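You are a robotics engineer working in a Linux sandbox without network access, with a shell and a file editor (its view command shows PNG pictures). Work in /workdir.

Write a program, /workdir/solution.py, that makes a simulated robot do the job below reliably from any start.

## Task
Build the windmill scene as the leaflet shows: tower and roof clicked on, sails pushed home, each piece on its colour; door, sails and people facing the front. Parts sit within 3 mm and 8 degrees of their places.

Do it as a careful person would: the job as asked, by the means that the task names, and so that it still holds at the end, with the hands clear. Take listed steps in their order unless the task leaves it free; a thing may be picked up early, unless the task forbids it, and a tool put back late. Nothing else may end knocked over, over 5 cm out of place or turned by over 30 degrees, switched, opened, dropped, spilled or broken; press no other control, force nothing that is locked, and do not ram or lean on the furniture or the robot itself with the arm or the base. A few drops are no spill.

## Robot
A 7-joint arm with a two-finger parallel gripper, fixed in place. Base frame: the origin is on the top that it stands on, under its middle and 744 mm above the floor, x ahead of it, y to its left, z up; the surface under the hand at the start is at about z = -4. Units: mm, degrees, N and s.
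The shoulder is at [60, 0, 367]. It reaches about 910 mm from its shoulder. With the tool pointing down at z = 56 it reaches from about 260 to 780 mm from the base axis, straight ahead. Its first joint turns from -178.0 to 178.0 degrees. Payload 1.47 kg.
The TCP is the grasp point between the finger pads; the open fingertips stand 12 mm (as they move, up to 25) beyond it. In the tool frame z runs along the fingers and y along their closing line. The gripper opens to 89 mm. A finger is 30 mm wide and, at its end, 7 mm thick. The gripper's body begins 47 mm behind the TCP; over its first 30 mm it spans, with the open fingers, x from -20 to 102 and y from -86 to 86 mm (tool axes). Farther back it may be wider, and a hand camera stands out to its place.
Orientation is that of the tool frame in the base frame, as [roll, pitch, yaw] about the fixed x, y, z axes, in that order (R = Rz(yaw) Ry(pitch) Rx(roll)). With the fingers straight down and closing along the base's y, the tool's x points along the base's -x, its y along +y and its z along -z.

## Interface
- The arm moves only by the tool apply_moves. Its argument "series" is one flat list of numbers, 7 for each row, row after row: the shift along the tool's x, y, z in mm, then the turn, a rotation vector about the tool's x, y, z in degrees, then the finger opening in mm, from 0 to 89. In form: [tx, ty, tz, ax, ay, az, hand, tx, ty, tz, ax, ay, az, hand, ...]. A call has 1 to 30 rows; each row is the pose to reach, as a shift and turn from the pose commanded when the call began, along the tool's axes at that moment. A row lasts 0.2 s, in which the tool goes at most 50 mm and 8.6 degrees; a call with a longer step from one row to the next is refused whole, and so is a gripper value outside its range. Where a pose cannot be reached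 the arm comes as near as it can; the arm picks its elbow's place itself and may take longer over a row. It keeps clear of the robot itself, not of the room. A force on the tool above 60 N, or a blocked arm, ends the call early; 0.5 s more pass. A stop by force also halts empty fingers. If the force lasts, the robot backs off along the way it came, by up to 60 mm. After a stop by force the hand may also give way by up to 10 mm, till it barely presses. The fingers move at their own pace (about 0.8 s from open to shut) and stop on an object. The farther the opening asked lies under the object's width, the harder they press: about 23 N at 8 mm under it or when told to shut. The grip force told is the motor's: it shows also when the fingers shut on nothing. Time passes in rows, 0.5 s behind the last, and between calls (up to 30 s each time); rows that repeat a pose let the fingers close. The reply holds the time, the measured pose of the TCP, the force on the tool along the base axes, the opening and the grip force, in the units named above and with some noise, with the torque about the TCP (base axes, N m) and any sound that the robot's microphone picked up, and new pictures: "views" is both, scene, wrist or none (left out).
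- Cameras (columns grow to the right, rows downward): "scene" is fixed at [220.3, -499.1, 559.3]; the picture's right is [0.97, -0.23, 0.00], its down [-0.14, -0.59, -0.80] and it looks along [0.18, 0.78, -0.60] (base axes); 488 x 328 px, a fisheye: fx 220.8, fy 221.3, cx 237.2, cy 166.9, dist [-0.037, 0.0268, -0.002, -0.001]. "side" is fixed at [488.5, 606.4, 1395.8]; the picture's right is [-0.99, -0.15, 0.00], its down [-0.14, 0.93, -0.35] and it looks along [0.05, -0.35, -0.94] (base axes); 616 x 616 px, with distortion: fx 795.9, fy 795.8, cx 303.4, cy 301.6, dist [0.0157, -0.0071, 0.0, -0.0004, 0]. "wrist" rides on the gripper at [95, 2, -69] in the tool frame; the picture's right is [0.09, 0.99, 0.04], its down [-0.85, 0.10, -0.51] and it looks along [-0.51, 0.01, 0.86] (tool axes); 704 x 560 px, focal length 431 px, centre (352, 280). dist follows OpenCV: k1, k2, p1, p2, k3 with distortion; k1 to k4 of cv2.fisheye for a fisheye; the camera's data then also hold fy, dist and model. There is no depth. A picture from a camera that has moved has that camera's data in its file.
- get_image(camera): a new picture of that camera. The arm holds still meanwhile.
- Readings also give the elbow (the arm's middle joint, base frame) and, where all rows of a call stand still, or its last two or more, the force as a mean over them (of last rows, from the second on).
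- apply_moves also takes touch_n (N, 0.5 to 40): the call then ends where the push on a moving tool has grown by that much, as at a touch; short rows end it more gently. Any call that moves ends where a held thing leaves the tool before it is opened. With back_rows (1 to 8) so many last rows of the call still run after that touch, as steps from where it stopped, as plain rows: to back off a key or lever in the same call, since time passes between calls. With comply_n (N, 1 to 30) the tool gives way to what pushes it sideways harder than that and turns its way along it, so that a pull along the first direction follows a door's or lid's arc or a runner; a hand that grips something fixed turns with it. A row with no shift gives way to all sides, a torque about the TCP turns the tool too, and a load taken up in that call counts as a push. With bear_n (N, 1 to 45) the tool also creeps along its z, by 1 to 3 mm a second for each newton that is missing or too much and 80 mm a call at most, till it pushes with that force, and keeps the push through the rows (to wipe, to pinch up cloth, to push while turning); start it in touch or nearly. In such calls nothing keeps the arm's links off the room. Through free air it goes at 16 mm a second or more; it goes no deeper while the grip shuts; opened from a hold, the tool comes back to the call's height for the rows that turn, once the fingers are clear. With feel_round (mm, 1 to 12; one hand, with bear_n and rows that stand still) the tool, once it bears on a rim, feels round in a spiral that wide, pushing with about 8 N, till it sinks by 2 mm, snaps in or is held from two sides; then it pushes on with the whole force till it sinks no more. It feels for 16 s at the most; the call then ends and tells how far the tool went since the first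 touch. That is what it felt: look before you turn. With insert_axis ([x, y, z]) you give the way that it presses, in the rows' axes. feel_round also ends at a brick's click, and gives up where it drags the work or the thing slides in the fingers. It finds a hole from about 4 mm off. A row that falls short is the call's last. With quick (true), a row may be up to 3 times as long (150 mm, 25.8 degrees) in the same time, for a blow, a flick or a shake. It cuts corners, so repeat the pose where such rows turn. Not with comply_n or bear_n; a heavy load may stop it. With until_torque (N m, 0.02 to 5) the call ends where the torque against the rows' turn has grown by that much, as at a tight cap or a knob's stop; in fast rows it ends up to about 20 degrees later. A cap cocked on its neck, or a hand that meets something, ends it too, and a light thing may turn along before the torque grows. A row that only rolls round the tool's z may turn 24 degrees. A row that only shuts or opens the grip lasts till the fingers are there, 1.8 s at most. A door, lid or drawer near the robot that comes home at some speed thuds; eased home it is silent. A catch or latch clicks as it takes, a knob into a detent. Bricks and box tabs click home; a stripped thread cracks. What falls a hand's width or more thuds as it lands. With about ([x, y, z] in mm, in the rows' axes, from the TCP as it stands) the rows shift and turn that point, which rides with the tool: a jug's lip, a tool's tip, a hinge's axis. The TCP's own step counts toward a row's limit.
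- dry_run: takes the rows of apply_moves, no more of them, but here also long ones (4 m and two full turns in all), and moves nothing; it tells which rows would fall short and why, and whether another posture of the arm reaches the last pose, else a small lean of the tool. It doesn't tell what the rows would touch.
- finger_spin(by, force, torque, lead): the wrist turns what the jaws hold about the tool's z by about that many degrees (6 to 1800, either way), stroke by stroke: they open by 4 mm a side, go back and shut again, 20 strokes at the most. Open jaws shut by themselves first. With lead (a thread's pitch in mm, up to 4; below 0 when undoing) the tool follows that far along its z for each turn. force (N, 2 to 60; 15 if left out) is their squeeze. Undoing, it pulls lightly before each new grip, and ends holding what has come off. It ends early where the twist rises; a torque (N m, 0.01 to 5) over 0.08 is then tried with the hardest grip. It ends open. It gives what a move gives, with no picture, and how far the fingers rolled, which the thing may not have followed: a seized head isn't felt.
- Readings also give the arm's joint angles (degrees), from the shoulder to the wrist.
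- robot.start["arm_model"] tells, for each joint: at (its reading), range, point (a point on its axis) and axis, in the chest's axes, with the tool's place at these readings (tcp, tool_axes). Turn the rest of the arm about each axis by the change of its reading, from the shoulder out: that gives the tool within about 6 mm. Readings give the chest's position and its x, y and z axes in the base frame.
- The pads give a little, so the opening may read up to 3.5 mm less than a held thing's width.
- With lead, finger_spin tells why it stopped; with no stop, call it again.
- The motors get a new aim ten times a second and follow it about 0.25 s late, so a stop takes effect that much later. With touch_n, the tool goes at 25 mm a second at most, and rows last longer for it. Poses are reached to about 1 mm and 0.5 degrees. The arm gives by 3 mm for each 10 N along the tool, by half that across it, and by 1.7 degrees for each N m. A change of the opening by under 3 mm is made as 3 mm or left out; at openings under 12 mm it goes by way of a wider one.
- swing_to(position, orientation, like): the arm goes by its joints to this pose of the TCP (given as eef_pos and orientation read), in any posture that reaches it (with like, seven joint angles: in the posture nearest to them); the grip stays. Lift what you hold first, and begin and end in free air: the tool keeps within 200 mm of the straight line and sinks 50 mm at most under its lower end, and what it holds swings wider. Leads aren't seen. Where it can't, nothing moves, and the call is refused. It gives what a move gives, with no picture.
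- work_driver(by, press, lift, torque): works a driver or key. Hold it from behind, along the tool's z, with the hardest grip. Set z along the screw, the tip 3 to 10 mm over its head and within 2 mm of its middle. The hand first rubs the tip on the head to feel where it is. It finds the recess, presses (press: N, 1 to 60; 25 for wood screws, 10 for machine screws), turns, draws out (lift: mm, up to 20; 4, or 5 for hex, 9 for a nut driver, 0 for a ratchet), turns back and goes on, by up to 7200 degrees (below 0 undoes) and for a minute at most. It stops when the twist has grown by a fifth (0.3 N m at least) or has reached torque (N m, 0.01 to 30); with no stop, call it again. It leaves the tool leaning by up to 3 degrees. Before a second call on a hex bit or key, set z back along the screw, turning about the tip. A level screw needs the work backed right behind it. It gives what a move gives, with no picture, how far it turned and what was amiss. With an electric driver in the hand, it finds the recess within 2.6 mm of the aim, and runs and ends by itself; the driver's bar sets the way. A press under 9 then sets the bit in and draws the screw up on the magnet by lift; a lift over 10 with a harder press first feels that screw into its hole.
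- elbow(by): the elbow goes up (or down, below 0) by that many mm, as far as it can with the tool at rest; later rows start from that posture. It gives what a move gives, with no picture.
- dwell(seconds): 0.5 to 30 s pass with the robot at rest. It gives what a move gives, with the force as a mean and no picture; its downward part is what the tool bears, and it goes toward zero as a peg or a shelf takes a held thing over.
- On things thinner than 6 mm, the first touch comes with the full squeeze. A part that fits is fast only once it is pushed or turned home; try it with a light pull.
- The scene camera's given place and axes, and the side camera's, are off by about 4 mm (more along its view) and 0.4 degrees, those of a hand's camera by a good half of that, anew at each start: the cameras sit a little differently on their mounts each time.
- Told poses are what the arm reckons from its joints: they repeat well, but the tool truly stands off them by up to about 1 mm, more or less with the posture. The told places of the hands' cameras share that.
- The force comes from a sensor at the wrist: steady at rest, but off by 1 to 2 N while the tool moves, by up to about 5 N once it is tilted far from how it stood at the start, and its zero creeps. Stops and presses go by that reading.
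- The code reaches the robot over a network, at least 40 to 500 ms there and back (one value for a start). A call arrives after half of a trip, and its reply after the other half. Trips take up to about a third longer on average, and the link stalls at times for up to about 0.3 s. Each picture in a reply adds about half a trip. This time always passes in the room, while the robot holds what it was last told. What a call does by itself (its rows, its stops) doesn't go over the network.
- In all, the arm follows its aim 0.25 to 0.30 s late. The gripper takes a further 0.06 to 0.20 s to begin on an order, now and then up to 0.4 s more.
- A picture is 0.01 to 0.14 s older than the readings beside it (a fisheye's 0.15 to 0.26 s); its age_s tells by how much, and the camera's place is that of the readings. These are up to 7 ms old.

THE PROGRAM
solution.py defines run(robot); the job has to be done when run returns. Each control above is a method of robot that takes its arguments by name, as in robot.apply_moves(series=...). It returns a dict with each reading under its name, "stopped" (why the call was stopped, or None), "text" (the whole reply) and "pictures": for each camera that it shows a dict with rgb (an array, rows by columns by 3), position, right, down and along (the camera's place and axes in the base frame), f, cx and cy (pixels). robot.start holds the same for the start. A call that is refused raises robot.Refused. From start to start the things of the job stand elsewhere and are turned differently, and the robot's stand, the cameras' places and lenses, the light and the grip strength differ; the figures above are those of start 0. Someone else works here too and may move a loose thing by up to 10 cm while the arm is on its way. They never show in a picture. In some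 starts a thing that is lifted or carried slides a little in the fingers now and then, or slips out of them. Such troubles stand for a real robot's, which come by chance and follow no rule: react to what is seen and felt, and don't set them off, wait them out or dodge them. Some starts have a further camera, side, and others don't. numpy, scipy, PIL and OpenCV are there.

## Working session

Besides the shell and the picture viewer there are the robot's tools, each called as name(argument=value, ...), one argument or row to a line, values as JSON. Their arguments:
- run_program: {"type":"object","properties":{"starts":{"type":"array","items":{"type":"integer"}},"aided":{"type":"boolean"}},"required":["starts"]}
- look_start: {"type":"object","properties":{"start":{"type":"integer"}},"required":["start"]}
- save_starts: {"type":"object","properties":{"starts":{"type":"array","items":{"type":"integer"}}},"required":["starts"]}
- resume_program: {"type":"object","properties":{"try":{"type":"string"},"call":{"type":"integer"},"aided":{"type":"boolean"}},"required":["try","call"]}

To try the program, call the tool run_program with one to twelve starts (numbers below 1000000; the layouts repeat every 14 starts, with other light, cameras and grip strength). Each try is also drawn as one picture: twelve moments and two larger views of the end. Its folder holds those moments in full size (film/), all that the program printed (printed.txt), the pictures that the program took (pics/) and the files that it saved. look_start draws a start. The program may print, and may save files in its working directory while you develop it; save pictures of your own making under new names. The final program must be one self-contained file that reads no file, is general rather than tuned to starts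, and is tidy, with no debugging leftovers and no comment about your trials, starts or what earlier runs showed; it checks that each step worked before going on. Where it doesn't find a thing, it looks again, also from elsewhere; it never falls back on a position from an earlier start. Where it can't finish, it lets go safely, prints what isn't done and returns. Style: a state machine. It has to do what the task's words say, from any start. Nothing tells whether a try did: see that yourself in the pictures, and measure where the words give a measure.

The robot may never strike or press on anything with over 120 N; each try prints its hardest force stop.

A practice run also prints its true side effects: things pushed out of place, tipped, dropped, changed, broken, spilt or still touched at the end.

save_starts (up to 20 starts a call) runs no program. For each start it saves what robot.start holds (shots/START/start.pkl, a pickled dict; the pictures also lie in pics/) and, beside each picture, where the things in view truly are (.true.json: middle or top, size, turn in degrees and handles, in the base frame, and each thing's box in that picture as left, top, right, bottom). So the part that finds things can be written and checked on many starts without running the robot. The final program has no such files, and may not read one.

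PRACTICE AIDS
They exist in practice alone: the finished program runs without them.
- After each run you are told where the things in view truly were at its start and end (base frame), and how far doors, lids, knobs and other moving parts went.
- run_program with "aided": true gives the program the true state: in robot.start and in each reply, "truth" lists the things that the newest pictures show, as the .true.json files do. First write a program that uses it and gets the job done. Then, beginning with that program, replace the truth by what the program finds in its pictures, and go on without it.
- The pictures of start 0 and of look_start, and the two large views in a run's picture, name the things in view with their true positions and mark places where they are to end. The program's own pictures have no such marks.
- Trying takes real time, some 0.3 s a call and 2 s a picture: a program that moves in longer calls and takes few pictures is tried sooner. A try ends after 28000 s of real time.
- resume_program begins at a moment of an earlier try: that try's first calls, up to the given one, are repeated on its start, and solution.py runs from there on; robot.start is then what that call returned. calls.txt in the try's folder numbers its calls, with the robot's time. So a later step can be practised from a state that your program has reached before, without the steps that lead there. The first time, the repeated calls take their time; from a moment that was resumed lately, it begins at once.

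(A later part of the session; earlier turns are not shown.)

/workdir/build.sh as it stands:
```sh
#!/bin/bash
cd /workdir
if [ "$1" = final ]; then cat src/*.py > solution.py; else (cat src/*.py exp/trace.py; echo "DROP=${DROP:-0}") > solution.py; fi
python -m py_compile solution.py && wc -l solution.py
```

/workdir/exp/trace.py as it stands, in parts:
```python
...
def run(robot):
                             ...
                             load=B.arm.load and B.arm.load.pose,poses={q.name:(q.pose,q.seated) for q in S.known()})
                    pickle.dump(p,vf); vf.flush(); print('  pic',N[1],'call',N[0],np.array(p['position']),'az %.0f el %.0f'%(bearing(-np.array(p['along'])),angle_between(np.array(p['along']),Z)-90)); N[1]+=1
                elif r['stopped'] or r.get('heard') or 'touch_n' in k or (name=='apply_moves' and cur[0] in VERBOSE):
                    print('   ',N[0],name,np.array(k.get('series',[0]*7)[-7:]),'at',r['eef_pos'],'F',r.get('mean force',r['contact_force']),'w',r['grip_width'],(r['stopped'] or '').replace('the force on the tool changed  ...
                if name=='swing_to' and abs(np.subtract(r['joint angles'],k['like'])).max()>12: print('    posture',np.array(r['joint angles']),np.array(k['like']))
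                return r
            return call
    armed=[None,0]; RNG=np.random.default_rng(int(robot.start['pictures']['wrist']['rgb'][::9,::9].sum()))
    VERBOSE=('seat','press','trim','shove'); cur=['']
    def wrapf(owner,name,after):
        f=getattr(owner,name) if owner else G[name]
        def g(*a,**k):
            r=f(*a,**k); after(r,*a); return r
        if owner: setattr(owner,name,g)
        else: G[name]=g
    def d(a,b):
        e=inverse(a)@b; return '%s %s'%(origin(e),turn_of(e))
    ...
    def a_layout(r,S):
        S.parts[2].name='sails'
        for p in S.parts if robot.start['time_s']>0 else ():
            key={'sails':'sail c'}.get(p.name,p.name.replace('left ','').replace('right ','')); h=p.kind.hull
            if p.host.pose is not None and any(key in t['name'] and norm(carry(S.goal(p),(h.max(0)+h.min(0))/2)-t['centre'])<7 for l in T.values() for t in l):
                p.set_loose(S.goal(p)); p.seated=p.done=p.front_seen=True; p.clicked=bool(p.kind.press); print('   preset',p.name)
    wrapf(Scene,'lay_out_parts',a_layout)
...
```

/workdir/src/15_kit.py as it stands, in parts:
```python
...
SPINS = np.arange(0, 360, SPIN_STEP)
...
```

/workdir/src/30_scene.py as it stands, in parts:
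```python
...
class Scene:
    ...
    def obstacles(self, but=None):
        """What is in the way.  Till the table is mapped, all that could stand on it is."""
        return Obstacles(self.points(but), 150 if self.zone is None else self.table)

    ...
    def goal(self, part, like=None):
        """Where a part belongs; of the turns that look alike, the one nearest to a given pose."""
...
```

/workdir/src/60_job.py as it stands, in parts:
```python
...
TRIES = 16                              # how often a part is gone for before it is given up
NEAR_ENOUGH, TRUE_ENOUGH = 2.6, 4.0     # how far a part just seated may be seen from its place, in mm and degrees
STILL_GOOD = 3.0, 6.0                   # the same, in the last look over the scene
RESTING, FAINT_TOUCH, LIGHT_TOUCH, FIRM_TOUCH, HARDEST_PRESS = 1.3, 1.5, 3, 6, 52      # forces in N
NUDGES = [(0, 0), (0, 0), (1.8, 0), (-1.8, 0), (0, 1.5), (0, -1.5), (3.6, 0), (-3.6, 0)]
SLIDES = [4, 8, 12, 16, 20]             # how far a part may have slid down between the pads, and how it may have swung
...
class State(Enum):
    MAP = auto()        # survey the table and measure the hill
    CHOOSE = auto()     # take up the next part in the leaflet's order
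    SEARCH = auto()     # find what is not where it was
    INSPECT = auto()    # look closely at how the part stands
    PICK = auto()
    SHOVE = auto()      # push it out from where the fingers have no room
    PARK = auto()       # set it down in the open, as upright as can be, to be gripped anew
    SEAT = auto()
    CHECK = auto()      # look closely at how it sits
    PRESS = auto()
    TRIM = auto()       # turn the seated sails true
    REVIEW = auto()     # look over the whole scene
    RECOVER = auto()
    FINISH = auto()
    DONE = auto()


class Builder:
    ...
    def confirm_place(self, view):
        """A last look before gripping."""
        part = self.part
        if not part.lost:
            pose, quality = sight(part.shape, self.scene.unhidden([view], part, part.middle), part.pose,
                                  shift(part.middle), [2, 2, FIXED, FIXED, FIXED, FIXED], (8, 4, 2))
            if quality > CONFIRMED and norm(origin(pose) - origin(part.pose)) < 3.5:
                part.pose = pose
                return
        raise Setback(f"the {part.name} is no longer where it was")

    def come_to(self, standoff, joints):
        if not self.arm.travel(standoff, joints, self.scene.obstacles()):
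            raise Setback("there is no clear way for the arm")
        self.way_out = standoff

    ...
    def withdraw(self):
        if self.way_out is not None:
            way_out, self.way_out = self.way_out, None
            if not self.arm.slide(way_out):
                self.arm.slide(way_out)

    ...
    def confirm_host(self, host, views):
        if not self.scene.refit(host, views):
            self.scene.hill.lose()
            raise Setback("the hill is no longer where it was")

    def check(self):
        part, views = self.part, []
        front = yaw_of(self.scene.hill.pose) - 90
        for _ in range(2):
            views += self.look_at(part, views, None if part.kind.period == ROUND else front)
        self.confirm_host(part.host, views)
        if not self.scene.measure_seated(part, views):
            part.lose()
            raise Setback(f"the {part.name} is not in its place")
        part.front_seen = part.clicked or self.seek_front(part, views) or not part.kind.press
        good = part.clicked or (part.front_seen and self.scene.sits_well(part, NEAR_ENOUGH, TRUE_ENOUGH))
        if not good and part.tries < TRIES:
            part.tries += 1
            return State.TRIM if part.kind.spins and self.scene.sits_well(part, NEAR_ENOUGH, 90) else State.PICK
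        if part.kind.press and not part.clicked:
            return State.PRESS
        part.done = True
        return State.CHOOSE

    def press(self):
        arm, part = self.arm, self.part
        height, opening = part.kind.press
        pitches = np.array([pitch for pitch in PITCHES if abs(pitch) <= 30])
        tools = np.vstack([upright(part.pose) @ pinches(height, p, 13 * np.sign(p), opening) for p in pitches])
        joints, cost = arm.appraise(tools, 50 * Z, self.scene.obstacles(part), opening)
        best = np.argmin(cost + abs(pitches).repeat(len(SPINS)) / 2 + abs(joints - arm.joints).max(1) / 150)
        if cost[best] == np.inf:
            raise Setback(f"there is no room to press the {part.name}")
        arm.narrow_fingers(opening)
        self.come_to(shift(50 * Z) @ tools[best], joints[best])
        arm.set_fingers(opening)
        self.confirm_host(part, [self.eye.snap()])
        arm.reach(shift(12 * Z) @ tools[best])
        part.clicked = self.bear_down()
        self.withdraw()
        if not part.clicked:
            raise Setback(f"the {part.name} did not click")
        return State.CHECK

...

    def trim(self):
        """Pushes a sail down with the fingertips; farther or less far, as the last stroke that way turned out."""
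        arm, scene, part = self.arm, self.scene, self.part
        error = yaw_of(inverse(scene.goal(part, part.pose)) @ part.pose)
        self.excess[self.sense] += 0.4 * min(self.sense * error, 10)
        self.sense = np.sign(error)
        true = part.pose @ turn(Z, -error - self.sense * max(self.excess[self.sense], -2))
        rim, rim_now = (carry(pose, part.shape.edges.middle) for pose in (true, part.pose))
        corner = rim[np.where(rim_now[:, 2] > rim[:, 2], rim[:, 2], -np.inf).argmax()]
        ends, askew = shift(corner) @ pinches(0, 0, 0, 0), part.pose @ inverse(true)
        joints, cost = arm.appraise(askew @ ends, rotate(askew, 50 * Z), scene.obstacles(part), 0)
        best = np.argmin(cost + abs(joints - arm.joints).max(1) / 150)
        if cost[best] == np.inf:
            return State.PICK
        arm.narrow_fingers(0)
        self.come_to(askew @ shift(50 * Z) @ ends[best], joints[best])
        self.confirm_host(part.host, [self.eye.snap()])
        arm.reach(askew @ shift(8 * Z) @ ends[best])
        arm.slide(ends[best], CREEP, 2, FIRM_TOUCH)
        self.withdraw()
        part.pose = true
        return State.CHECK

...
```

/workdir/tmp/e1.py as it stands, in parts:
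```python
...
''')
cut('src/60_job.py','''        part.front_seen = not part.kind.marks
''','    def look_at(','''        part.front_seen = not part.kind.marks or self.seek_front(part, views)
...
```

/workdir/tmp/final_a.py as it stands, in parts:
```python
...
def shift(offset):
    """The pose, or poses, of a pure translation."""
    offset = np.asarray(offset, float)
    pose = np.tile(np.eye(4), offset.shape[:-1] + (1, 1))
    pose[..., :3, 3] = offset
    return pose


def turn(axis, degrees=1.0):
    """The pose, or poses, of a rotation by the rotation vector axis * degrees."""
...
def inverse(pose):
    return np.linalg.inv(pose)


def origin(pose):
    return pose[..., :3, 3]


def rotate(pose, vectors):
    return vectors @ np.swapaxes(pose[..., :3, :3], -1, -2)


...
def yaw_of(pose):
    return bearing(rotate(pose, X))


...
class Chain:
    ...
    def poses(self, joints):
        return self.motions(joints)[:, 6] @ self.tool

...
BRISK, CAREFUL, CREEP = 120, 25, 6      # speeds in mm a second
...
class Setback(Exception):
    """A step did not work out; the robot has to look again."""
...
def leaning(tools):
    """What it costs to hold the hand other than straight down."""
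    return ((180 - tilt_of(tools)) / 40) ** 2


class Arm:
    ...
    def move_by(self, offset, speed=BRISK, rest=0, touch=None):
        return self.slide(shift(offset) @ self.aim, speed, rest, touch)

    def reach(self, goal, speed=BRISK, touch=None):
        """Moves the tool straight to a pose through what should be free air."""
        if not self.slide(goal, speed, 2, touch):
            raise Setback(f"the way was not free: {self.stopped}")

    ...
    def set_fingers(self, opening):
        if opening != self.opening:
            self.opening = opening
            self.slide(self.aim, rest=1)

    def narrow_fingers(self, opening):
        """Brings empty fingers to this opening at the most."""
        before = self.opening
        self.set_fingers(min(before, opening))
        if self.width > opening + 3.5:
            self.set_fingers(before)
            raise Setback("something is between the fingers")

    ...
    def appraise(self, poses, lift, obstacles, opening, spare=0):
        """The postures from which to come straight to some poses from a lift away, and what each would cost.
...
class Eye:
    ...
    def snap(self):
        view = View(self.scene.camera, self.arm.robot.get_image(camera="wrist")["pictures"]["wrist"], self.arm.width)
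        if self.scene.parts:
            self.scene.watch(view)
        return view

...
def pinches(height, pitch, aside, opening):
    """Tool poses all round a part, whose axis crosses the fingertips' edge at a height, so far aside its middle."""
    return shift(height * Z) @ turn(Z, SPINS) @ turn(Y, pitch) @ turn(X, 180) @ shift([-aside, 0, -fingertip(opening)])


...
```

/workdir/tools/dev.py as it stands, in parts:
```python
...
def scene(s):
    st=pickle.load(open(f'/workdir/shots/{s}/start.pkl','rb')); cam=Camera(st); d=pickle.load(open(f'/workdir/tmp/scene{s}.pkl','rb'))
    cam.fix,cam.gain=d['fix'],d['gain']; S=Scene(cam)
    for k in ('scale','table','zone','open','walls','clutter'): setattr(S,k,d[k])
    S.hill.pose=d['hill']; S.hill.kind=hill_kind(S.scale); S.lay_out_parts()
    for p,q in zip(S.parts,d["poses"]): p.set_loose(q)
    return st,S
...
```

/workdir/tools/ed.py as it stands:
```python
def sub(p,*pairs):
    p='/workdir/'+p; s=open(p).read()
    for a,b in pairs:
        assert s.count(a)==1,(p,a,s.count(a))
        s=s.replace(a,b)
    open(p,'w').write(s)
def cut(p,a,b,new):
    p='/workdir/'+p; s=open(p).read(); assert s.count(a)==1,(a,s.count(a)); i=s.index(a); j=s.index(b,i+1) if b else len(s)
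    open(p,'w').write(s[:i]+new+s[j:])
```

```bash
cd /workdir && python - <<'E'
import sys; sys.path.insert(0,'tools')
from ed import sub
sub('src/60_job.py',
('''    TRIM = auto()       # turn the seated sails true
''','''    PUSH = auto()       # push sails that stand proud home
    TRIM = auto()       # turn the seated sails true
'''),
('''STILL_GOOD = 3.0, 6.0                   # the same, in the last look over the scene
''','''STILL_GOOD = 3.0, 6.0                   # the same, in the last look over the scene
HOME = 1.0                              # how proud the sails may be seen to stand without a further push
'''),
('''        if not good and part.tries < TRIES:
''','''        if part.kind.spins and self.proud() > HOME and self.visits[State.PUSH] < 3:
            return State.PUSH
        if not good and part.tries < TRIES:
'''),
('''    def press(self):
        arm, part = self.arm, self.part
        height, opening = part.kind.press
''','''    def proud(self):
        """How far the seated part is short of home."""
        return (origin(self.part.pose) - origin(self.scene.goal(self.part))) @ self.axis()

    def poise(self, tools, dislike, outward, opening, watched):
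        """Brings the fingertips 10 mm short of the handiest of some poses.  Gives its number, or None."""
        arm = self.arm
        joints, cost = arm.appraise(tools, 50 * outward, self.scene.obstacles(self.part), opening)
        best = np.argmin(cost + dislike + abs(joints - arm.joints).max(1) / 150)
        if cost[best] == np.inf:
            return None
        arm.narrow_fingers(opening)
        self.come_to(shift(50 * outward) @ tools[best], joints[best])
        arm.set_fingers(opening)
        self.confirm_host(watched, [self.eye.snap()])
        arm.reach(shift(10 * outward) @ tools[best])
        return best

    def press(self):
        part, (height, opening) = self.part, self.part.kind.press
'''),
('''        joints, cost = arm.appraise(tools, 50 * Z, self.scene.obstacles(part), opening)
        best = np.argmin(cost + abs(pitches).repeat(len(SPINS)) / 2 + abs(joints - arm.joints).max(1) / 150)
        if cost[best] == np.inf:
            raise Setback(f"there is no room to press the {part.name}")
        arm.narrow_fingers(opening)
        self.come_to(shift(50 * Z) @ tools[best], joints[best])
        arm.set_fingers(opening)
        self.confirm_host(part, [self.eye.snap()])
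        arm.reach(shift(12 * Z) @ tools[best])
''','''        if self.poise(tools, abs(pitches).repeat(len(SPINS)) / 2, Z, opening, part) is None:
            raise Setback(f"there is no room to press the {part.name}")
'''),
('''    def trim(self):
''','''    def push(self):
        """Pushes on the sails' knob with the shut fingertips."""
        part, axis = self.part, self.axis()
        tools = np.vstack([part.pose @ pinches(part.kind.height, p, 14 * np.sign(p), 0) for p in (-45, -30, 30, 45)])
        if self.poise(tools, leaning(tools), axis, 0, part.host) is not None:
            self.arm.move_by(-(self.proud() + 15) * axis, CREEP / 2, touch=LIGHT_TOUCH)
            part.pose = self.scene.goal(part) @ turn(Z, yaw_of(inverse(self.scene.goal(part)) @ part.pose))
            self.withdraw()
        return State.CHECK

    def trim(self):
'''),
('''        joints, cost = arm.appraise(askew @ ends, rotate(askew, 50 * Z), scene.obstacles(part), 0)
        best = np.argmin(cost + abs(joints - arm.joints).max(1) / 150)
        if cost[best] == np.inf:
            return State.PICK
        arm.narrow_fingers(0)
        self.come_to(askew @ shift(50 * Z) @ ends[best], joints[best])
        self.confirm_host(part.host, [self.eye.snap()])
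        arm.reach(askew @ shift(8 * Z) @ ends[best])
''','''        best = self.poise(askew @ ends, 0, rotate(askew, Z), 0, part.host)
        if best is None:
            return State.PICK
'''),
('fingertips 10 mm short','fingertips 12 mm short'),('arm.reach(shift(10 * outward)','arm.reach(shift(12 * outward)'),
('''        part = self.part
        if not part.lost:
            pose, quality''','''        part = self.part
        if part.seated:
            self.confirm_host(part.host, [view])
            return
        if not part.lost:
            pose, quality'''))
sub('exp/trace.py',("VERBOSE=('seat','press','trim','shove')","VERBOSE=('seat','press','trim','shove','push')"),("p.clicked=bool(p.kind.press);","p.clicked=bool(p.kind.press); p.done=not p.kind.spins;"))
E
./build.sh; sed -n 538,548p runs/036_start129/calls.txt | tr '\n' ';'; grep -lE "SITS sails True \[.* (2\.[0-9]|1\.[5-9])\] \[" runs/0[23]*/log.txt | tr '\n' ' '
```

```text
2340 solution.py
538 831.4 s apply_moves;539 832.6 s apply_moves;540 833.8 s apply_moves;541 835.2 s apply_moves;542 836.6 s apply_moves;543 838.2 s swing_to;544 839.8 s apply_moves;545 839.9 s get_image;546 841.0 s swing_to;547 843.5 s swing_to;548 843.6 s get_image;runs/021_start75/log.txt runs/025_start103/log.txt runs/028_start49/log.txt runs/029_start46/log.txt runs/029_start51/log.txt runs/030_start111/log.txt runs/030_start115/log.txt 
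```

```bash
cd /workdir && ls && wc -l src/*.py && cat build.sh && cat exp/trace.py && ls tries 2>/dev/null | tail -30
```

```text
__pycache__
build.sh
exp
pics
runs
shots
solution.py
src
start0
tmp
tools
   120 src/00_head.py
    56 src/05_paint.py
   168 src/10_shape.py
   169 src/15_kit.py
   220 src/20_view.py
   414 src/30_scene.py
   171 src/40_body.py
   230 src/45_arm.py
    79 src/50_eye.py
   100 src/55_grip.py
   505 src/60_job.py
  2232 total
#!/bin/bash
cd /workdir
if [ "$1" = final ]; then cat src/*.py > solution.py; else (cat src/*.py exp/trace.py; echo "DROP=${DROP:-0}") > solution.py; fi
python -m py_compile solution.py && wc -l solution.py

# ---------------------------------------------------------------- development trace (not part of the final program)
import sys, time, pickle, os, traceback
def run(robot):
    sys.stdout=open('log.txt','w',buffering=1); t0=time.time(); cv2.setNumThreads(1)
    np.set_printoptions(suppress=True,precision=1,linewidth=220)
    G=globals(); T={}; N=[0,0]; vf=open('views.pkl','wb')
    def note(r):
        for t in r.get('truth') or []:
            if 'centre' in t and any(w in t['name'] for w in ('figure','mill ','sail c','clay','hill')):
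                if 'cypress' in t['name']:
                    T['cyp']=[u for u in r['truth'] if 'cypress' in u['name']]
                else: T[t['name']]=[t]
    def truth(part,pose):
        key={'sails':'sail c'}.get(part.name,part.name.replace('left ','').replace('right ',''))
        c=[t for l in T.values() for t in l if key in t['name']]
        if not c or pose is None: return ''
        h=part.kind.hull; mid=carry(pose,(h.max(0)+h.min(0))/2); t=min(c,key=lambda t:norm(mid-t['centre']))
        return ' ERR %s yaw %.1f tilt %.1f/%s'%(mid-t['centre'],wrap(yaw_of(pose)-t['yaw'],part.kind.period) if part.kind.period>15 else 0,tilt_of(pose),t['tilt'])
    class Proxy:
        Refused=robot.Refused; start=robot.start
        def __getattr__(s,name):
            def call(**k):
                if B.arm.load is None: armed[0]=None
                elif name in ('apply_moves','swing_to') and cur[0] in ('pick','seat') and DROP:
                    if armed[0] is None: armed[0]=int(RNG.integers(3,9)) if RNG.random()<DROP*{'well':1.5,'sails':1.5}.get(B.part.name,1) and armed[1]<4 and B.part.tries<2 else 0
                    if armed[0]>0:
                        armed[0]-=1
                        if armed[0]==0 or (cur[0]=='seat' and name=='apply_moves'):
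                            armed[0]=0; armed[1]+=1; w=min(B.arm.width+12,89); sg=RNG.choice([-1,1]); step=np.array([3*sg,0,0,RNG.normal(0,1.5),5*sg,0])
                            print('   DROP',B.part.name,origin(B.arm.pose))
                            robot.apply_moves(series=np.ravel([np.r_[step*(i+1),0] for i in range(2)]).tolist())
                            robot.apply_moves(series=np.ravel([np.r_[step,w]]*2).tolist()); robot.dwell(seconds=0.5); N[0]+=4
                            return robot.apply_moves(series=np.ravel([np.r_[-step*min(i+1,3),0] for i in range(6)]).tolist())
                try: r=getattr(robot,name)(**k); N[0]+=1
                except robot.Refused as e: print('    REFUSED',N[0],name,e,B.arm.joints,{a:np.round(b,1).tolist() for a,b in k.items() if a!='series'}); raise
                if name=='get_image':
                    note(r); p=dict(r['pictures']['wrist']); p['jpg']=cv2.imencode('.png',p.pop('rgb'),[cv2.IMWRITE_PNG_COMPRESSION,1])[1]; S=B.scene
                    p.update(n=N[1],w=B.arm.width,truth=r.get('truth'),fix=S.camera.fix,gain=S.camera.gain,cast=S.camera.cast,mount=S.camera.mount,scale=S.scale,table=S.table,part=B.part and B.part.name,
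                             load=B.arm.load and B.arm.load.pose,poses={q.name:(q.pose,q.seated) for q in S.known()})
                    pickle.dump(p,vf); vf.flush(); print('  pic',N[1],'call',N[0],np.array(p['position']),'az %.0f el %.0f'%(bearing(-np.array(p['along'])),angle_between(np.array(p['along']),Z)-90)); N[1]+=1
                elif r['stopped'] or r.get('heard') or 'touch_n' in k or (name=='apply_moves' and cur[0] in VERBOSE):
                    print('   ',N[0],name,np.array(k.get('series',[0]*7)[-7:]),'at',r['eef_pos'],'F',r.get('mean force',r['contact_force']),'w',r['grip_width'],(r['stopped'] or '').replace('the force on the tool changed by as much as was asked','touch')[:22 if 'as was asked' in str(r['stopped']) else 200],r.get('heard') or '',*(['FEEL',r['text'].split('chest axes')[1][55:].replace('\n',' '),r['text'].split('time_s')[0]] if 'feel_round' in k else []))
                if name=='swing_to' and abs(np.subtract(r['joint angles'],k['like'])).max()>12: print('    posture',np.array(r['joint angles']),np.array(k['like']))
                return r
            return call
    armed=[None,0]; RNG=np.random.default_rng(int(robot.start['pictures']['wrist']['rgb'][::9,::9].sum()))
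    VERBOSE=('seat','press','trim','shove','push'); cur=['']
    def wrapf(owner,name,after):
        f=getattr(owner,name) if owner else G[name]
        def g(*a,**k):
            r=f(*a,**k); after(r,*a); return r
        if owner: setattr(owner,name,g)
        else: G[name]=g
    def d(a,b):
        e=inverse(a)@b; return '%s %s'%(origin(e),turn_of(e))
    def a_sight(r,shape,views,pose,pivot,*rest):
        who=sys._getframe(2).f_code.co_name
        p=[q for q in (B.part,B.scene.hill,*B.scene.parts) if q and shape in (q.kind.shape,q.kind.seated)][0]
        if who not in ('fit_loose','<genexpr>'): print('  ',who,p.name,len(views),'q %.2f'%r.quality,d(pivot,r.pose@inverse(pose)@pivot),truth(p,r.pose))
        else: Q.append(round(float(r.quality),2))
    Q=[]
    def a_search(r,S,p,views):
        print('   search',p.name,len(views),r,sorted(Q)[::-1][:4],p.pose is not None and p.middle,truth(p,p.pose)); Q.clear()
    wrapf(Scene,'measure_seated',lambda r,S,p,v:(print('   measure_seated',p.name,len(v),r,max(Q or [0]),truth(p,p.pose)),Q.clear()))
    wrapf(None,'sight',a_sight); wrapf(Scene,'search',a_search)
    wrapf(Scene,'measure_hill',lambda r,S,*a:print('   hill %.2f scale %.3f'%(r,S.scale),origin(S.hill.pose),'%.1f'%yaw_of(S.hill.pose),'fix',d(np.eye(4),S.camera.fix)))
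    wrapf(Scene,'sits_well',lambda r,S,p,*a:a[1]<300 and print('   SITS',p.name,r,d(S.goal(p,p.pose)@shift(p.kind.middle),p.pose@shift(p.kind.middle))))
    def a_grip(r,arm,S,p,*a):
        if r.pose is None: print('   grip none'); return
        pit=np.arcsin(-r.pose[2,0]); tip=carry(r.pose,fingertip(p.kind.width)*Z); x=unit(r.pose[:3,0]*[1,1,0]); aside=-(tip@x)/np.cos(pit)
        if a[2] is makeshift_grips: print('   MAKESHIFT %.0f%s'%(180-tilt_of(r.pose),'e'*int(r.width!=p.kind.width)),'cost %.0f'%r.cost); return
        print('   grip cost %.1f pitch %.0f aside %.0f h %.0f spin %.0f'%(r.cost,np.degrees(pit),aside,(tip[2]-aside*np.sin(pit))/S.scale,bearing(x)),r.joints)
    wrapf(Arm,'reach',lambda r,arm,*a:cur[0]=='seat' and print('      off',origin(arm.pose)-origin(arm.aim),turn_of(arm.pose@inverse(arm.aim))))
    wrapf(None,'choose_grip',a_grip)
    wrapf(None,'choose_shove',lambda r,*a:print('   SHOVE',r.pose is not None and ('%.1f'%r.cost,origin(r.pose),round(180-tilt_of(r.pose)),r.stroke)))
    wrapf(None,'basin_evidence',lambda r,*a:r and print('   basin %.2f'%r))
    wrapf(Builder,'bring_over',lambda r,*a:cur[0]=='park' and print('   PARKED tilt %.0f'%tilt_of(r),origin(r)))
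    wrapf(Arm,'set_fingers',lambda r,arm,o:o==0 and print('   gripped',arm.width,'of %.1f'%B.part.kind.width))
    def a_travel(r,arm,goal,joints,obs):
        if r: return
        N.append(0); print('   no route',len(N)-2,arm.joints,joints)
        if len(N)<40: pickle.dump(dict(a=arm.joints,b=joints,load=arm.load and tuple(arm.load),w=arm.width,points=obs.points.reshape(-1,3),table=obs.table,start={k:v for k,v in robot.start.items() if k!='pictures'}),open('route%d.pkl'%(len(N)-2),'wb'))
    wrapf(Arm,'travel',a_travel)
    def a_layout(r,S):
        S.parts[2].name='sails'
        for p in S.parts if robot.start['time_s']>0 else ():
            key={'sails':'sail c'}.get(p.name,p.name.replace('left ','').replace('right ','')); h=p.kind.hull
            if p.host.pose is not None and any(key in t['name'] and norm(carry(S.goal(p),(h.max(0)+h.min(0))/2)-t['centre'])<7 for l in T.values() for t in l):
                p.set_loose(S.goal(p)); p.seated=p.done=p.front_seen=True; p.clicked=bool(p.kind.press); p.done=not p.kind.spins; print('   preset',p.name)
    wrapf(Scene,'lay_out_parts',a_layout)
    wrapf(Part,'lose',lambda r,p:print('   LOST',p.name,sys._getframe(2).f_code.co_name))
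    for st in State:
        n=st.name.lower()
        if hasattr(Builder,n):
            def g(s,f=getattr(Builder,n),n=n):
                cur[0]=n
                if n=='choose' and (time.time()-t0>4000 or s.visits[State.RECOVER]>24 or os.path.exists('/workdir/tmp/stop')): print('GIVEUP'); return State.FINISH
                if s.visits[State.RECOVER]>28 and n!='finish': return State.FINISH
                if n!='choose': print('==',n.upper(),s.part and s.part.name,'call',N[0],'t %.0f cpu %.0f'%(time.time()-t0,time.process_time()))
                try: return f(s)
                except Setback as e: print('SETBACK',end=' '); raise
            setattr(Builder,n,g)
    note(robot.start); B=Builder(Proxy())
    try: B.run()
    except Exception: print('CRASH',traceback.format_exc())
    print('END calls',N[:2],'t %.0f cpu %.0f'%(time.time()-t0,time.process_time()))
```

```bash
cd /workdir && cat src/60_job.py
```

```text
# ---------------------------------------------------------------- the job

TRIES = 16                              # how often a part is gone for before it is given up
NEAR_ENOUGH, TRUE_ENOUGH = 2.6, 4.0     # how far a part just seated may be seen from its place, in mm and degrees
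STILL_GOOD = 3.0, 6.0                   # the same, in the last look over the scene
HOME = 1.0                              # how proud the sails may be seen to stand without a further push
RESTING, FAINT_TOUCH, LIGHT_TOUCH, FIRM_TOUCH, HARDEST_PRESS = 1.3, 1.5, 3, 6, 52      # forces in N
NUDGES = [(0, 0), (0, 0), (1.8, 0), (-1.8, 0), (0, 1.5), (0, -1.5), (3.6, 0), (-3.6, 0)]
SLIDES = [4, 8, 12, 16, 20]             # how far a part may have slid down between the pads, and how it may have swung
SWINGS = lattice((-6, 6, 3), (0, 0, 1), (-3, 9, 3), (0, 0, 1), (-54, 54, 6), (0, 0, 1))


class State(Enum):
    MAP = auto()        # survey the table and measure the hill
    CHOOSE = auto()     # take up the next part in the leaflet's order
    SEARCH = auto()     # find what is not where it was
    INSPECT = auto()    # look closely at how the part stands
    PICK = auto()
    SHOVE = auto()      # push it out from where the fingers have no room
    PARK = auto()       # set it down in the open, as upright as can be, to be gripped anew
    SEAT = auto()
    CHECK = auto()      # look closely at how it sits
    PRESS = auto()
    PUSH = auto()       # push sails that stand proud home
    TRIM = auto()       # turn the seated sails true
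    REVIEW = auto()     # look over the whole scene
    RECOVER = auto()
    FINISH = auto()
    DONE = auto()


class Builder:
    """The state machine.  Each state is the method of its name, and gives the next state."""

    def __init__(self, robot):
        self.arm, self.random = Arm(robot), np.random.default_rng(0)
        self.scene = self.eye = self.part = self.opening = self.way_out = self.parking = None
        self.visits, self.unfound = Counter(), set()
        self.sense, self.excess = 0, Counter()      # the way of the last trim, and how far to overdo one each way

    def run(self):
        state = State.MAP
        while state is not State.DONE:
            self.visits[state] += 1
            try:
                state = getattr(self, state.name.lower())()
            except (Setback, self.arm.robot.Refused) as setback:
                print(f"{state.name.lower()}: {setback}")
                state = State.RECOVER if self.visits[State.RECOVER] < 40 else State.FINISH

    def map(self):
        arm, start = self.arm, self.arm.robot.start
        scene = self.scene = Scene(Camera(start))
        self.eye = Eye(arm, scene)
        if self.visits[State.MAP] > 3:
            return State.FINISH
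        outward = (origin(arm.pose) - arm.chain.shoulder) * [1, 1, 0]
        arm.move_by((400 - arm.pose[2, 3]) * Z - unit(outward) * max(0, norm(outward) - 380))
        views = self.eye.survey(13 * (self.visits[State.MAP] - 1))
        scene.camera.balance(views, origin(pose_in(start)))
        scene.hill.set_loose(scene.find_hill(views))
        if scene.measure_hill(views, (16, 8, 4, 2)) < FOUND:
            raise Setback("the hill was not found")
        scene.map_table(views)
        scene.lay_out_parts()
        scene.search(scene.parts[0], views)
        scene.camera.learn_cast(views, scene.known())
        for part in scene.parts:
            scene.search(part, views)
        if len(scene.lost()) > len(scene.parts) / 2:
            return State.MAP
        scene.map_clutter(views)
        close = []
        for outlook in (OVERHEAD, ACROSS, ACROSS, DETAIL, DETAIL):
            close += self.eye.look(scene.hill.middle, scene.hill, outlook, close)
        scene.measure_hill(close or views, (10, 5, 3, 2))
        scene.lay_out_parts()
        return State.CHOOSE

    def choose(self):
        scene = self.scene
        if not scene.parts:
            return State.MAP
        wanted = [part for part in scene.parts if not part.done and part.tries < TRIES and scene.can_take(part)]
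        if not wanted:
            return State.REVIEW
        self.part = wanted[0]
        self.part.tries += 1
        if self.part.lost or scene.lost() - self.unfound:
            return State.SEARCH
        return State.CHECK if self.part.seated else State.INSPECT

    def search(self):
        scene, views = self.scene, self.eye.survey(self.random.uniform(-15, 15))
        scene.search_hill(views)
        for part in scene.parts:
            if part.lost and not part.seated:
                scene.search(part, views)
            if part.lost:
                self.search_closely(part, views)
        self.unfound = scene.lost()
        scene.map_clutter(views)
        return State.CHOOSE

    def search_closely(self, part, survey):
        """Looks round the place where a part was last known to be.  The loose parts there may have moved too."""
        scene, views = self.scene, []
        place = scene.hill.middle if part.pose is None else part.middle
        for outlook in (OVERHEAD, OVERHEAD, ACROSS, ACROSS):
            views += self.eye.look(place, part, outlook, views)
        for other in scene.neighbours(part):
            if not other.seated and norm(other.middle - place) < 80:
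                scene.search(other, views)
        if not (part.seated and scene.measure_seated(part, views)):
            scene.search(part, views + survey * part.seated)

    def inspect(self):
        scene, part, views = self.scene, self.part, []
        place, standing = part.middle, tilt_of(part.pose) < 15
        side = bearing(rotate(part.pose, -Y if standing else Z)) if part.kind.marks or not standing else None
        for _ in range(2):
            views += self.look_at(part, views, None if views else side)
        if not scene.search(part, views) or norm(part.middle - place) > 25:
            part.lose()
            return State.CHOOSE
        if part.seated:
            return State.CHECK
        if PAINT["water"] in part.kind.paints:
            scene.find_top(part, views)
        part.front_seen = self.seek_front(part, views)
        return State.PICK

    def seek_front(self, part, views):
        """Adds views from round a standing part till one faces its front.  Tells whether its turn is known."""
        if not part.kind.marks:
            return True
        side = None
        for _ in range(4 if tilt_of(part.pose) < 15 else 0):
            side = yaw_of(part.pose) - 90 if self.scene.find_front(part, views) else None
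            sides = np.array([bearing(origin(view.pose) - part.middle) for view in views])
            if side is not None and abs(wrap(sides - side)).min() < 55:
                break
            views += self.look_at(part, views, side)
        return side is not None

    def look_at(self, part, earlier, side):
        views = self.eye.look(part.middle, part, CLOSE, earlier, side)
        if part.lost:
            raise Setback(f"the {part.name} is no longer where it was")
        return views

    def pick(self):
        arm, scene, part, kind = self.arm, self.scene, self.part, self.part.kind
        lift = rotate(scene.goal(part), STANDOFF * Z) if part.seated else STANDOFF * Z
        grip, after = self.plan_pick(lift)
        if grip is NO_GRIP:
            return State.CHOOSE if part.seated else State.SHOVE
        self.opening = grip.width + PLAY
        arm.narrow_fingers(self.opening)
        self.come_to(shift(lift) @ part.pose @ grip.pose, grip.joints)
        arm.set_fingers(self.opening)
        self.confirm_place(self.eye.snap())
        arm.reach(shift(0.85 * lift) @ part.pose @ grip.pose)
        arm.reach(part.pose @ grip.pose, CAREFUL, FIRM_TOUCH)
        arm.set_fingers(0)
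        if not (grip.width - 8 if after is State.SEAT else 5) < arm.width < grip.width + 6:
            arm.set_fingers(self.opening)
            raise Setback(f"the fingers did not close on the {part.name}")
        held = inverse(arm.pose) @ part.pose
        arm.load = Load(shift(-carry(held, kind.middle)[1] * Y) @ held, kind.boxes, arm.width)
        part.set_loose(None)
        arm.move_by(0.3 * lift, CAREFUL)
        self.withdraw()
        return after

    def plan_pick(self, lift):
        """A grip for the part, and whether it goes straight to its seat with it or is first set down on the table."""
        scene, part = self.scene, self.part
        best_of = partial(choose_grip, self.arm, scene, part, lift, self.random)
        direct = best_of(proper_grips, scene.goal(part), part.kind.period) if part.front_seen else NO_GRIP
        if direct.cost < (np.inf if part.tries > 1 else 12):
            return direct, State.SEAT
        self.parking = shift(scene.parking_place(part.middle))
        detour = best_of(proper_grips, self.parking)
        if detour is NO_GRIP and not part.seated and tilt_of(part.pose) > 15:
            detour = best_of(makeshift_grips)
        return (direct, State.SEAT) if direct.cost < detour.cost + 4 else (detour, State.PARK)

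    def shove(self):
        arm, part = self.arm, self.part
        shove = choose_shove(arm, self.scene, part, self.random)
        if shove.cost == np.inf:
            part.tries += TRIES // 4
            raise Setback(f"there is no room to get at the {part.name}")
        arm.narrow_fingers(0)
        self.come_to(shove.pose @ shift(-STANDOFF * Z), shove.joints)
        self.confirm_place(self.eye.snap())
        arm.reach(shove.pose, CAREFUL, LIGHT_TOUCH)
        arm.move_by(shove.stroke, CREEP, touch=LIGHT_TOUCH)
        part.set_loose(arm.pose @ inverse(shove.pose) @ part.pose)
        arm.slide(shove.pose, CAREFUL)
        self.withdraw()
        return State.CHOOSE

    def confirm_place(self, view):
        """A last look before gripping."""
        part = self.part
        if part.seated:
            self.confirm_host(part.host, [view])
            return
        if not part.lost:
            pose, quality = sight(part.shape, self.scene.unhidden([view], part, part.middle), part.pose,
                                  shift(part.middle), [2, 2, FIXED, FIXED, FIXED, FIXED], (8, 4, 2))
            if quality > CONFIRMED and norm(origin(pose) - origin(part.pose)) < 3.5:
                part.pose = pose
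                return
        raise Setback(f"the {part.name} is no longer where it was")

    def come_to(self, standoff, joints):
        if not self.arm.travel(standoff, joints, self.scene.obstacles()):
            raise Setback("there is no clear way for the arm")
        self.way_out = standoff

    def bring_over(self, axis, goals, dislike=0):
        """Carries the held part to the standoff of the handiest of some goals, and gives that one."""
        arm, lift = self.arm, STANDOFF * axis
        tools = goals @ inverse(arm.load.pose)
        joints, cost = arm.appraise(tools, lift, self.scene.obstacles(), self.opening)
        best = np.argmin(cost + leaning(tools) + dislike)
        if cost[best] == np.inf:
            raise Setback(f"the {self.part.name} can't be put down as it is held")
        self.come_to(shift(lift) @ tools[best], joints[best])
        return goals[best]

    def measure_load(self, view, spread):
        """Finds how the part sits in the fingers.  The spread goes across the pads, between them and along its axis."""
        kind, load = self.part.kind, self.arm.load
        pose, between = view.tool @ load.pose, rotate(view.tool, Y)
        pinch = shift(kind.middle) @ turn(Z, bearing(load.pose[1, :3]) + 90)
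        found = sight(kind.shape, [view], pose, pose @ pinch, spread, (8, 4, 2))
        if found.quality < FOUND:
            pads, lever = view.tool @ shift((fingertip(load.width) - 8) * Z), min(0.15 + tilt_of(pose) / 100, 1)
            swung = twisted(pose, SWINGS * [1, 1, 1, 1, lever, 1], pads)
            swung = swung[resemblance(kind.shape, [view], swung).argmax()]
            other = max(sight(kind.shape, [view], swung, swung @ pinch, [3, 1, 3, 1, 4, 4], (12, 8, 4, 2)),
                        *(sight(kind.shape, [view], slid, slid @ pinch, spread, (8, 4, 2))
                          for slid in shift(np.outer(SLIDES, between * between[2] - Z)) @ pose), key=quality_of)
            if other.quality > 1.25 * max(found.quality, CONFIRMED):
                found = other
        if found.quality > CONFIRMED:
            self.arm.load = load._replace(pose=inverse(view.tool) @ found.pose)

    def park(self):
        arm, scene = self.arm, self.scene
        self.measure_load(self.eye.snap(), self.part.kind.slack)
        place, self.parking = self.parking, None
        if place is None:
            place = shift(scene.parking_place(origin(arm.pose) + self.random.normal(0, 100, 3)))
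        goal = self.bring_over(Z, *self.ways_to_park(place))
        if arm.slide(shift(40 * Z) @ goal @ inverse(arm.load.pose), CAREFUL, 2, LIGHT_TOUCH):
            arm.move_by(-55 * Z, CREEP, touch=LIGHT_TOUCH)
        if tilt_of(goal) > 15:
            self.way_out = arm.pose @ shift(-STANDOFF * Z)
        self.let_go()
        return State.CHOOSE

    def ways_to_park(self, place):
        """The poses in which the held part could be left at a place, and the dislike of each.

        Best it stands.  Else it lies so that a leaning hand gets at its top, or is left as it hangs.
        """
        arm, kind = self.arm, self.part.kind
        standing = place @ turn(Z, yaw_of(self.scene.hill.pose) + SPINS)
        next_grips = standing @ shift(50 * Z) @ turn(Y, 220)
        awkward = np.minimum(arm.appraise(next_grips, 0 * Z, self.scene.obstacles(), self.opening)[1], 20)
        hanging = kind.grounded(turn(X, 180) @ arm.load.pose)
        ways = [(standing, abs(wrap(SPINS)) / 90), (standing @ hanging, awkward + 300)]
        for tilt in kind.tilts[1:]:
            lying = kind.grounded(turn(Y, tilt) @ turn(Z, -bearing(arm.load.pose[2, :3])))
            ways.append((standing @ shift(4 * Z) @ lying, awkward + 20 + tilt))
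        return [np.concatenate(column) for column in zip(*ways)]

    def let_go(self):
        arm, part = self.arm, self.part
        part.pose, arm.load = arm.pose @ arm.load.pose, None
        arm.set_fingers(self.opening)
        self.withdraw()

    def withdraw(self):
        if self.way_out is not None:
            way_out, self.way_out = self.way_out, None
            if not self.arm.slide(way_out):
                self.arm.slide(way_out)

    def seat(self):
        arm, scene, part, kind = self.arm, self.scene, self.part, self.part.kind
        self.bring_over(self.axis(), part.alike(scene.goal(part)))
        views, clicks = self.take_aim([]), arm.clicks
        for nudge in NUDGES:
            arm.reach(self.aim(kind.sunk + 14))
            self.take_aim(views)
            arm.reach(self.aim(kind.sunk + 4, nudge), CAREFUL)
            views, free_force = [], arm.force
            if self.lower_in(free_force) if self.axis()[2] > 0.5 else self.push_in(free_force):
                break
            arm.move_by((kind.sunk + 6 - min(self.shortfall(), kind.sunk)) * self.axis(), CAREFUL)
        else:
            scene.hill.lose()
            part.host.done = False
            raise Setback(f"the {part.name} does not go in")
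        part.seated, part.clicked = True, arm.clicks > clicks
        arm.relax(self.axis(), free_force + RESTING * Z)
        self.let_go()
        return State.CHECK

    def lower_in(self, free_force):
        """Lowers the held part into its seat, feeling round if it meets the rim.  Tells whether it went in."""
        arm, sunk = self.arm, self.part.kind.sunk
        limit = min(sunk / 2 + 0.3, 6)
        for _ in range(2):
            if self.shortfall() > limit and (arm.force - free_force)[2] < FAINT_TOUCH:
                arm.move_by(-(self.shortfall() + 5) * Z, CREEP, touch=LIGHT_TOUCH)
        felt_in = self.shortfall() > limit and arm.feel_round(-Z, LIGHT_TOUCH)
        if felt_in or self.shortfall() <= limit:
            return True
        arm.load = arm.load._replace(pose=arm.load.pose @ shift(np.clip(sunk - self.shortfall(), -3, 3) * Z))
        self.measure_load(self.eye.snap(), [2, 1, FIXED, FIXED, 2, 2])
        return False

    def push_in(self, free_force):
        """Pushes the held part level into its seat, so lightly that the hill stays put.  Tells whether it went home."""
        arm, stuck = self.arm, 0
        for _ in range(16):
            before = self.shortfall()
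            free = arm.move_by(-min(before + 7, 16) * self.axis(), CREEP / 2, touch=FAINT_TOUCH)
            stuck = stuck + 1 if before - self.shortfall() < 2.8 else 0
            if self.shortfall() < -5 or stuck > (0 if self.shortfall() < 5 else 2):
                break
            if not free:
                arm.pause()
                aside = arm.give_way(self.axis(), free_force)
                arm.move_by(0.7 * aside / max(norm(aside), 0.06) + 1.5 * self.axis(), rest=1)
        return self.shortfall() < 5

    def axis(self):
        """The way out of the part's seat."""
        return rotate(self.scene.goal(self.part), Z)

    def aim(self, clearance, nudge=(0, 0)):
        """The tool's pose that holds the part so far short of its place, nudged across and between the pads."""
        load = self.arm.load
        between = unit(load.pose[1, :3] * [1, 1, 0])
        offset = clearance * Z + nudge[0] * np.cross(between, Z) + nudge[1] * between
        return self.scene.goal(self.part, self.arm.pose @ load.pose) @ shift(offset) @ inverse(load.pose)

    def shortfall(self):
        """How far the held part still has to go into its seat."""
        return (origin(self.arm.pose) - origin(self.aim(0))) @ self.axis()

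    def take_aim(self, earlier):
        """Measures the held part and its seat in a new picture.  Gives the views of the seat."""
        view = self.eye.snap()
        self.measure_load(view, self.part.kind.slack)
        views = earlier + [view.behind([(self.part.kind.shape, view.tool @ self.arm.load.pose)])]
        self.confirm_host(self.part.host, views)
        return views

    def confirm_host(self, host, views):
        if not self.scene.refit(host, views):
            self.scene.hill.lose()
            raise Setback("the hill is no longer where it was")

    def check(self):
        part, views = self.part, []
        front = yaw_of(self.scene.hill.pose) - 90
        for _ in range(2):
            views += self.look_at(part, views, None if part.kind.period == ROUND else front)
        self.confirm_host(part.host, views)
        if not self.scene.measure_seated(part, views):
            part.lose()
            raise Setback(f"the {part.name} is not in its place")
        part.front_seen = part.clicked or self.seek_front(part, views) or not part.kind.press
        good = part.clicked or (part.front_seen and self.scene.sits_well(part, NEAR_ENOUGH, TRUE_ENOUGH))
        if part.kind.spins and self.proud() > HOME and self.visits[State.PUSH] < 3:
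            return State.PUSH
        if not good and part.tries < TRIES:
            part.tries += 1
            return State.TRIM if part.kind.spins and self.scene.sits_well(part, NEAR_ENOUGH, 90) else State.PICK
        if part.kind.press and not part.clicked:
            return State.PRESS
        part.done = True
        return State.CHOOSE

    def proud(self):
        """How far the seated part is short of home."""
        return (origin(self.part.pose) - origin(self.scene.goal(self.part))) @ self.axis()

    def poise(self, tools, dislike, outward, opening, watched):
        """Brings the fingertips 12 mm short of the handiest of some poses.  Gives its number, or None."""
        arm = self.arm
        joints, cost = arm.appraise(tools, 50 * outward, self.scene.obstacles(self.part), opening)
        best = np.argmin(cost + dislike + abs(joints - arm.joints).max(1) / 150)
        if cost[best] == np.inf:
            return None
        arm.narrow_fingers(opening)
        self.come_to(shift(50 * outward) @ tools[best], joints[best])
        arm.set_fingers(opening)
        self.confirm_host(watched, [self.eye.snap()])
        arm.reach(shift(12 * outward) @ tools[best])
        return best

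    def press(self):
        part, (height, opening) = self.part, self.part.kind.press
        pitches = np.array([pitch for pitch in PITCHES if abs(pitch) <= 30])
        tools = np.vstack([upright(part.pose) @ pinches(height, p, 13 * np.sign(p), opening) for p in pitches])
        if self.poise(tools, abs(pitches).repeat(len(SPINS)) / 2, Z, opening, part) is None:
            raise Setback(f"there is no room to press the {part.name}")
        part.clicked = self.bear_down()
        self.withdraw()
        if not part.clicked:
            raise Setback(f"the {part.name} did not click")
        return State.CHECK

    def bear_down(self):
        """Presses ever harder, and keeps the push straight as the arm bends.  Tells whether a click was heard."""
        arm, free_force, clicks, drift = self.arm, self.arm.force, self.arm.clicks, 0
        arm.move_by(-24 * Z, CREEP, touch=LIGHT_TOUCH)
        for _ in range(24):
            if arm.clicks > clicks or (arm.force - free_force)[2] > HARDEST_PRESS:
                break
            aside = arm.give_way(Z, free_force)
            drift = np.clip(drift + aside / 3, -0.8, 0.8)
            arm.move_by(drift + aside - 2 * Z, rest=1)
        return arm.clicks > clicks

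    def push(self):
        """Pushes on the sails' knob with the shut fingertips."""
        part, axis = self.part, self.axis()
        tools = np.vstack([part.pose @ pinches(part.kind.height, p, 14 * np.sign(p), 0) for p in (-45, -30, 30, 45)])
        if self.poise(tools, leaning(tools), axis, 0, part.host) is not None:
            self.arm.move_by(-(self.proud() + 15) * axis, CREEP / 2, touch=LIGHT_TOUCH)
            part.pose = self.scene.goal(part) @ turn(Z, yaw_of(inverse(self.scene.goal(part)) @ part.pose))
            self.withdraw()
        return State.CHECK

    def trim(self):
        """Pushes a sail down with the fingertips; farther or less far, as the last stroke that way turned out."""
        arm, scene, part = self.arm, self.scene, self.part
        error = yaw_of(inverse(scene.goal(part, part.pose)) @ part.pose)
        self.excess[self.sense] += 0.4 * min(self.sense * error, 10)
        self.sense = np.sign(error)
        true = part.pose @ turn(Z, -error - self.sense * max(self.excess[self.sense], -2))
        rim, rim_now = (carry(pose, part.shape.edges.middle) for pose in (true, part.pose))
        corner = rim[np.where(rim_now[:, 2] > rim[:, 2], rim[:, 2], -np.inf).argmax()]
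        ends, askew = shift(corner) @ pinches(0, 0, 0, 0), part.pose @ inverse(true)
        best = self.poise(askew @ ends, 0, rotate(askew, Z), 0, part.host)
        if best is None:
            return State.PICK
        arm.slide(ends[best], CREEP, 2, FIRM_TOUCH)
        self.withdraw()
        part.pose = true
        return State.CHECK

    def review(self):
        scene, views, self.sense = self.scene, [], 0
        front = yaw_of(scene.hill.pose) - 90
        for outlook, side in ((ACROSS, front - 40), (ACROSS, front + 40), (OVERHEAD, front), (ACROSS, front + 180)):
            views += self.eye.look(scene.hill.middle + 50 * Z, scene.hill, outlook, views, side)
        self.confirm_host(scene.hill, views)
        for part in scene.parts:
            part.done = part.done and scene.measure_seated(part, views) and scene.sits_well(part, *STILL_GOOD)
            part.tries = min(part.tries, TRIES - 5)
        again = self.visits[State.REVIEW] < 4 and not all(part.done for part in scene.parts)
        return State.CHOOSE if again else State.FINISH

    def recover(self):
        arm = self.arm
        if arm.load and not arm.holds():
            arm.load, self.part.pose = None, shift([*origin(arm.pose)[:2], self.scene.ground(origin(arm.pose))])
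            self.part.lose()
            arm.set_fingers(self.opening)
        self.withdraw()
        if arm.load and self.scene.obstacles().gaps([arm.pose @ arm.load.pose], arm.load.boxes) < 5:
            arm.move_by(30 * Z, CAREFUL, touch=FIRM_TOUCH)
        return State.PARK if arm.load else State.CHOOSE

    def finish(self):
        arm = self.arm
        try:
            if arm.load:
                arm.move_by((self.scene.table - arm.pose[2, 3]) * Z, CAREFUL, touch=LIGHT_TOUCH)
                self.way_out = shift(STANDOFF * Z) @ arm.pose
                self.let_go()
            joints = np.array([arm.joints[0], -30, 0, 110, 0, 70, 0])
            arm.travel(arm.chain.poses(joints[None])[0], joints, self.scene.obstacles())
        except Setback as setback:
            print(f"finish: {setback}")
        undone = [part.name for part in self.scene.parts or [self.scene.hill] if not part.done]
        print(f"Not done: {', '.join(undone)}." if undone else "The scene is built.")
        return State.DONE


def run(robot):
    Builder(robot).run()
```

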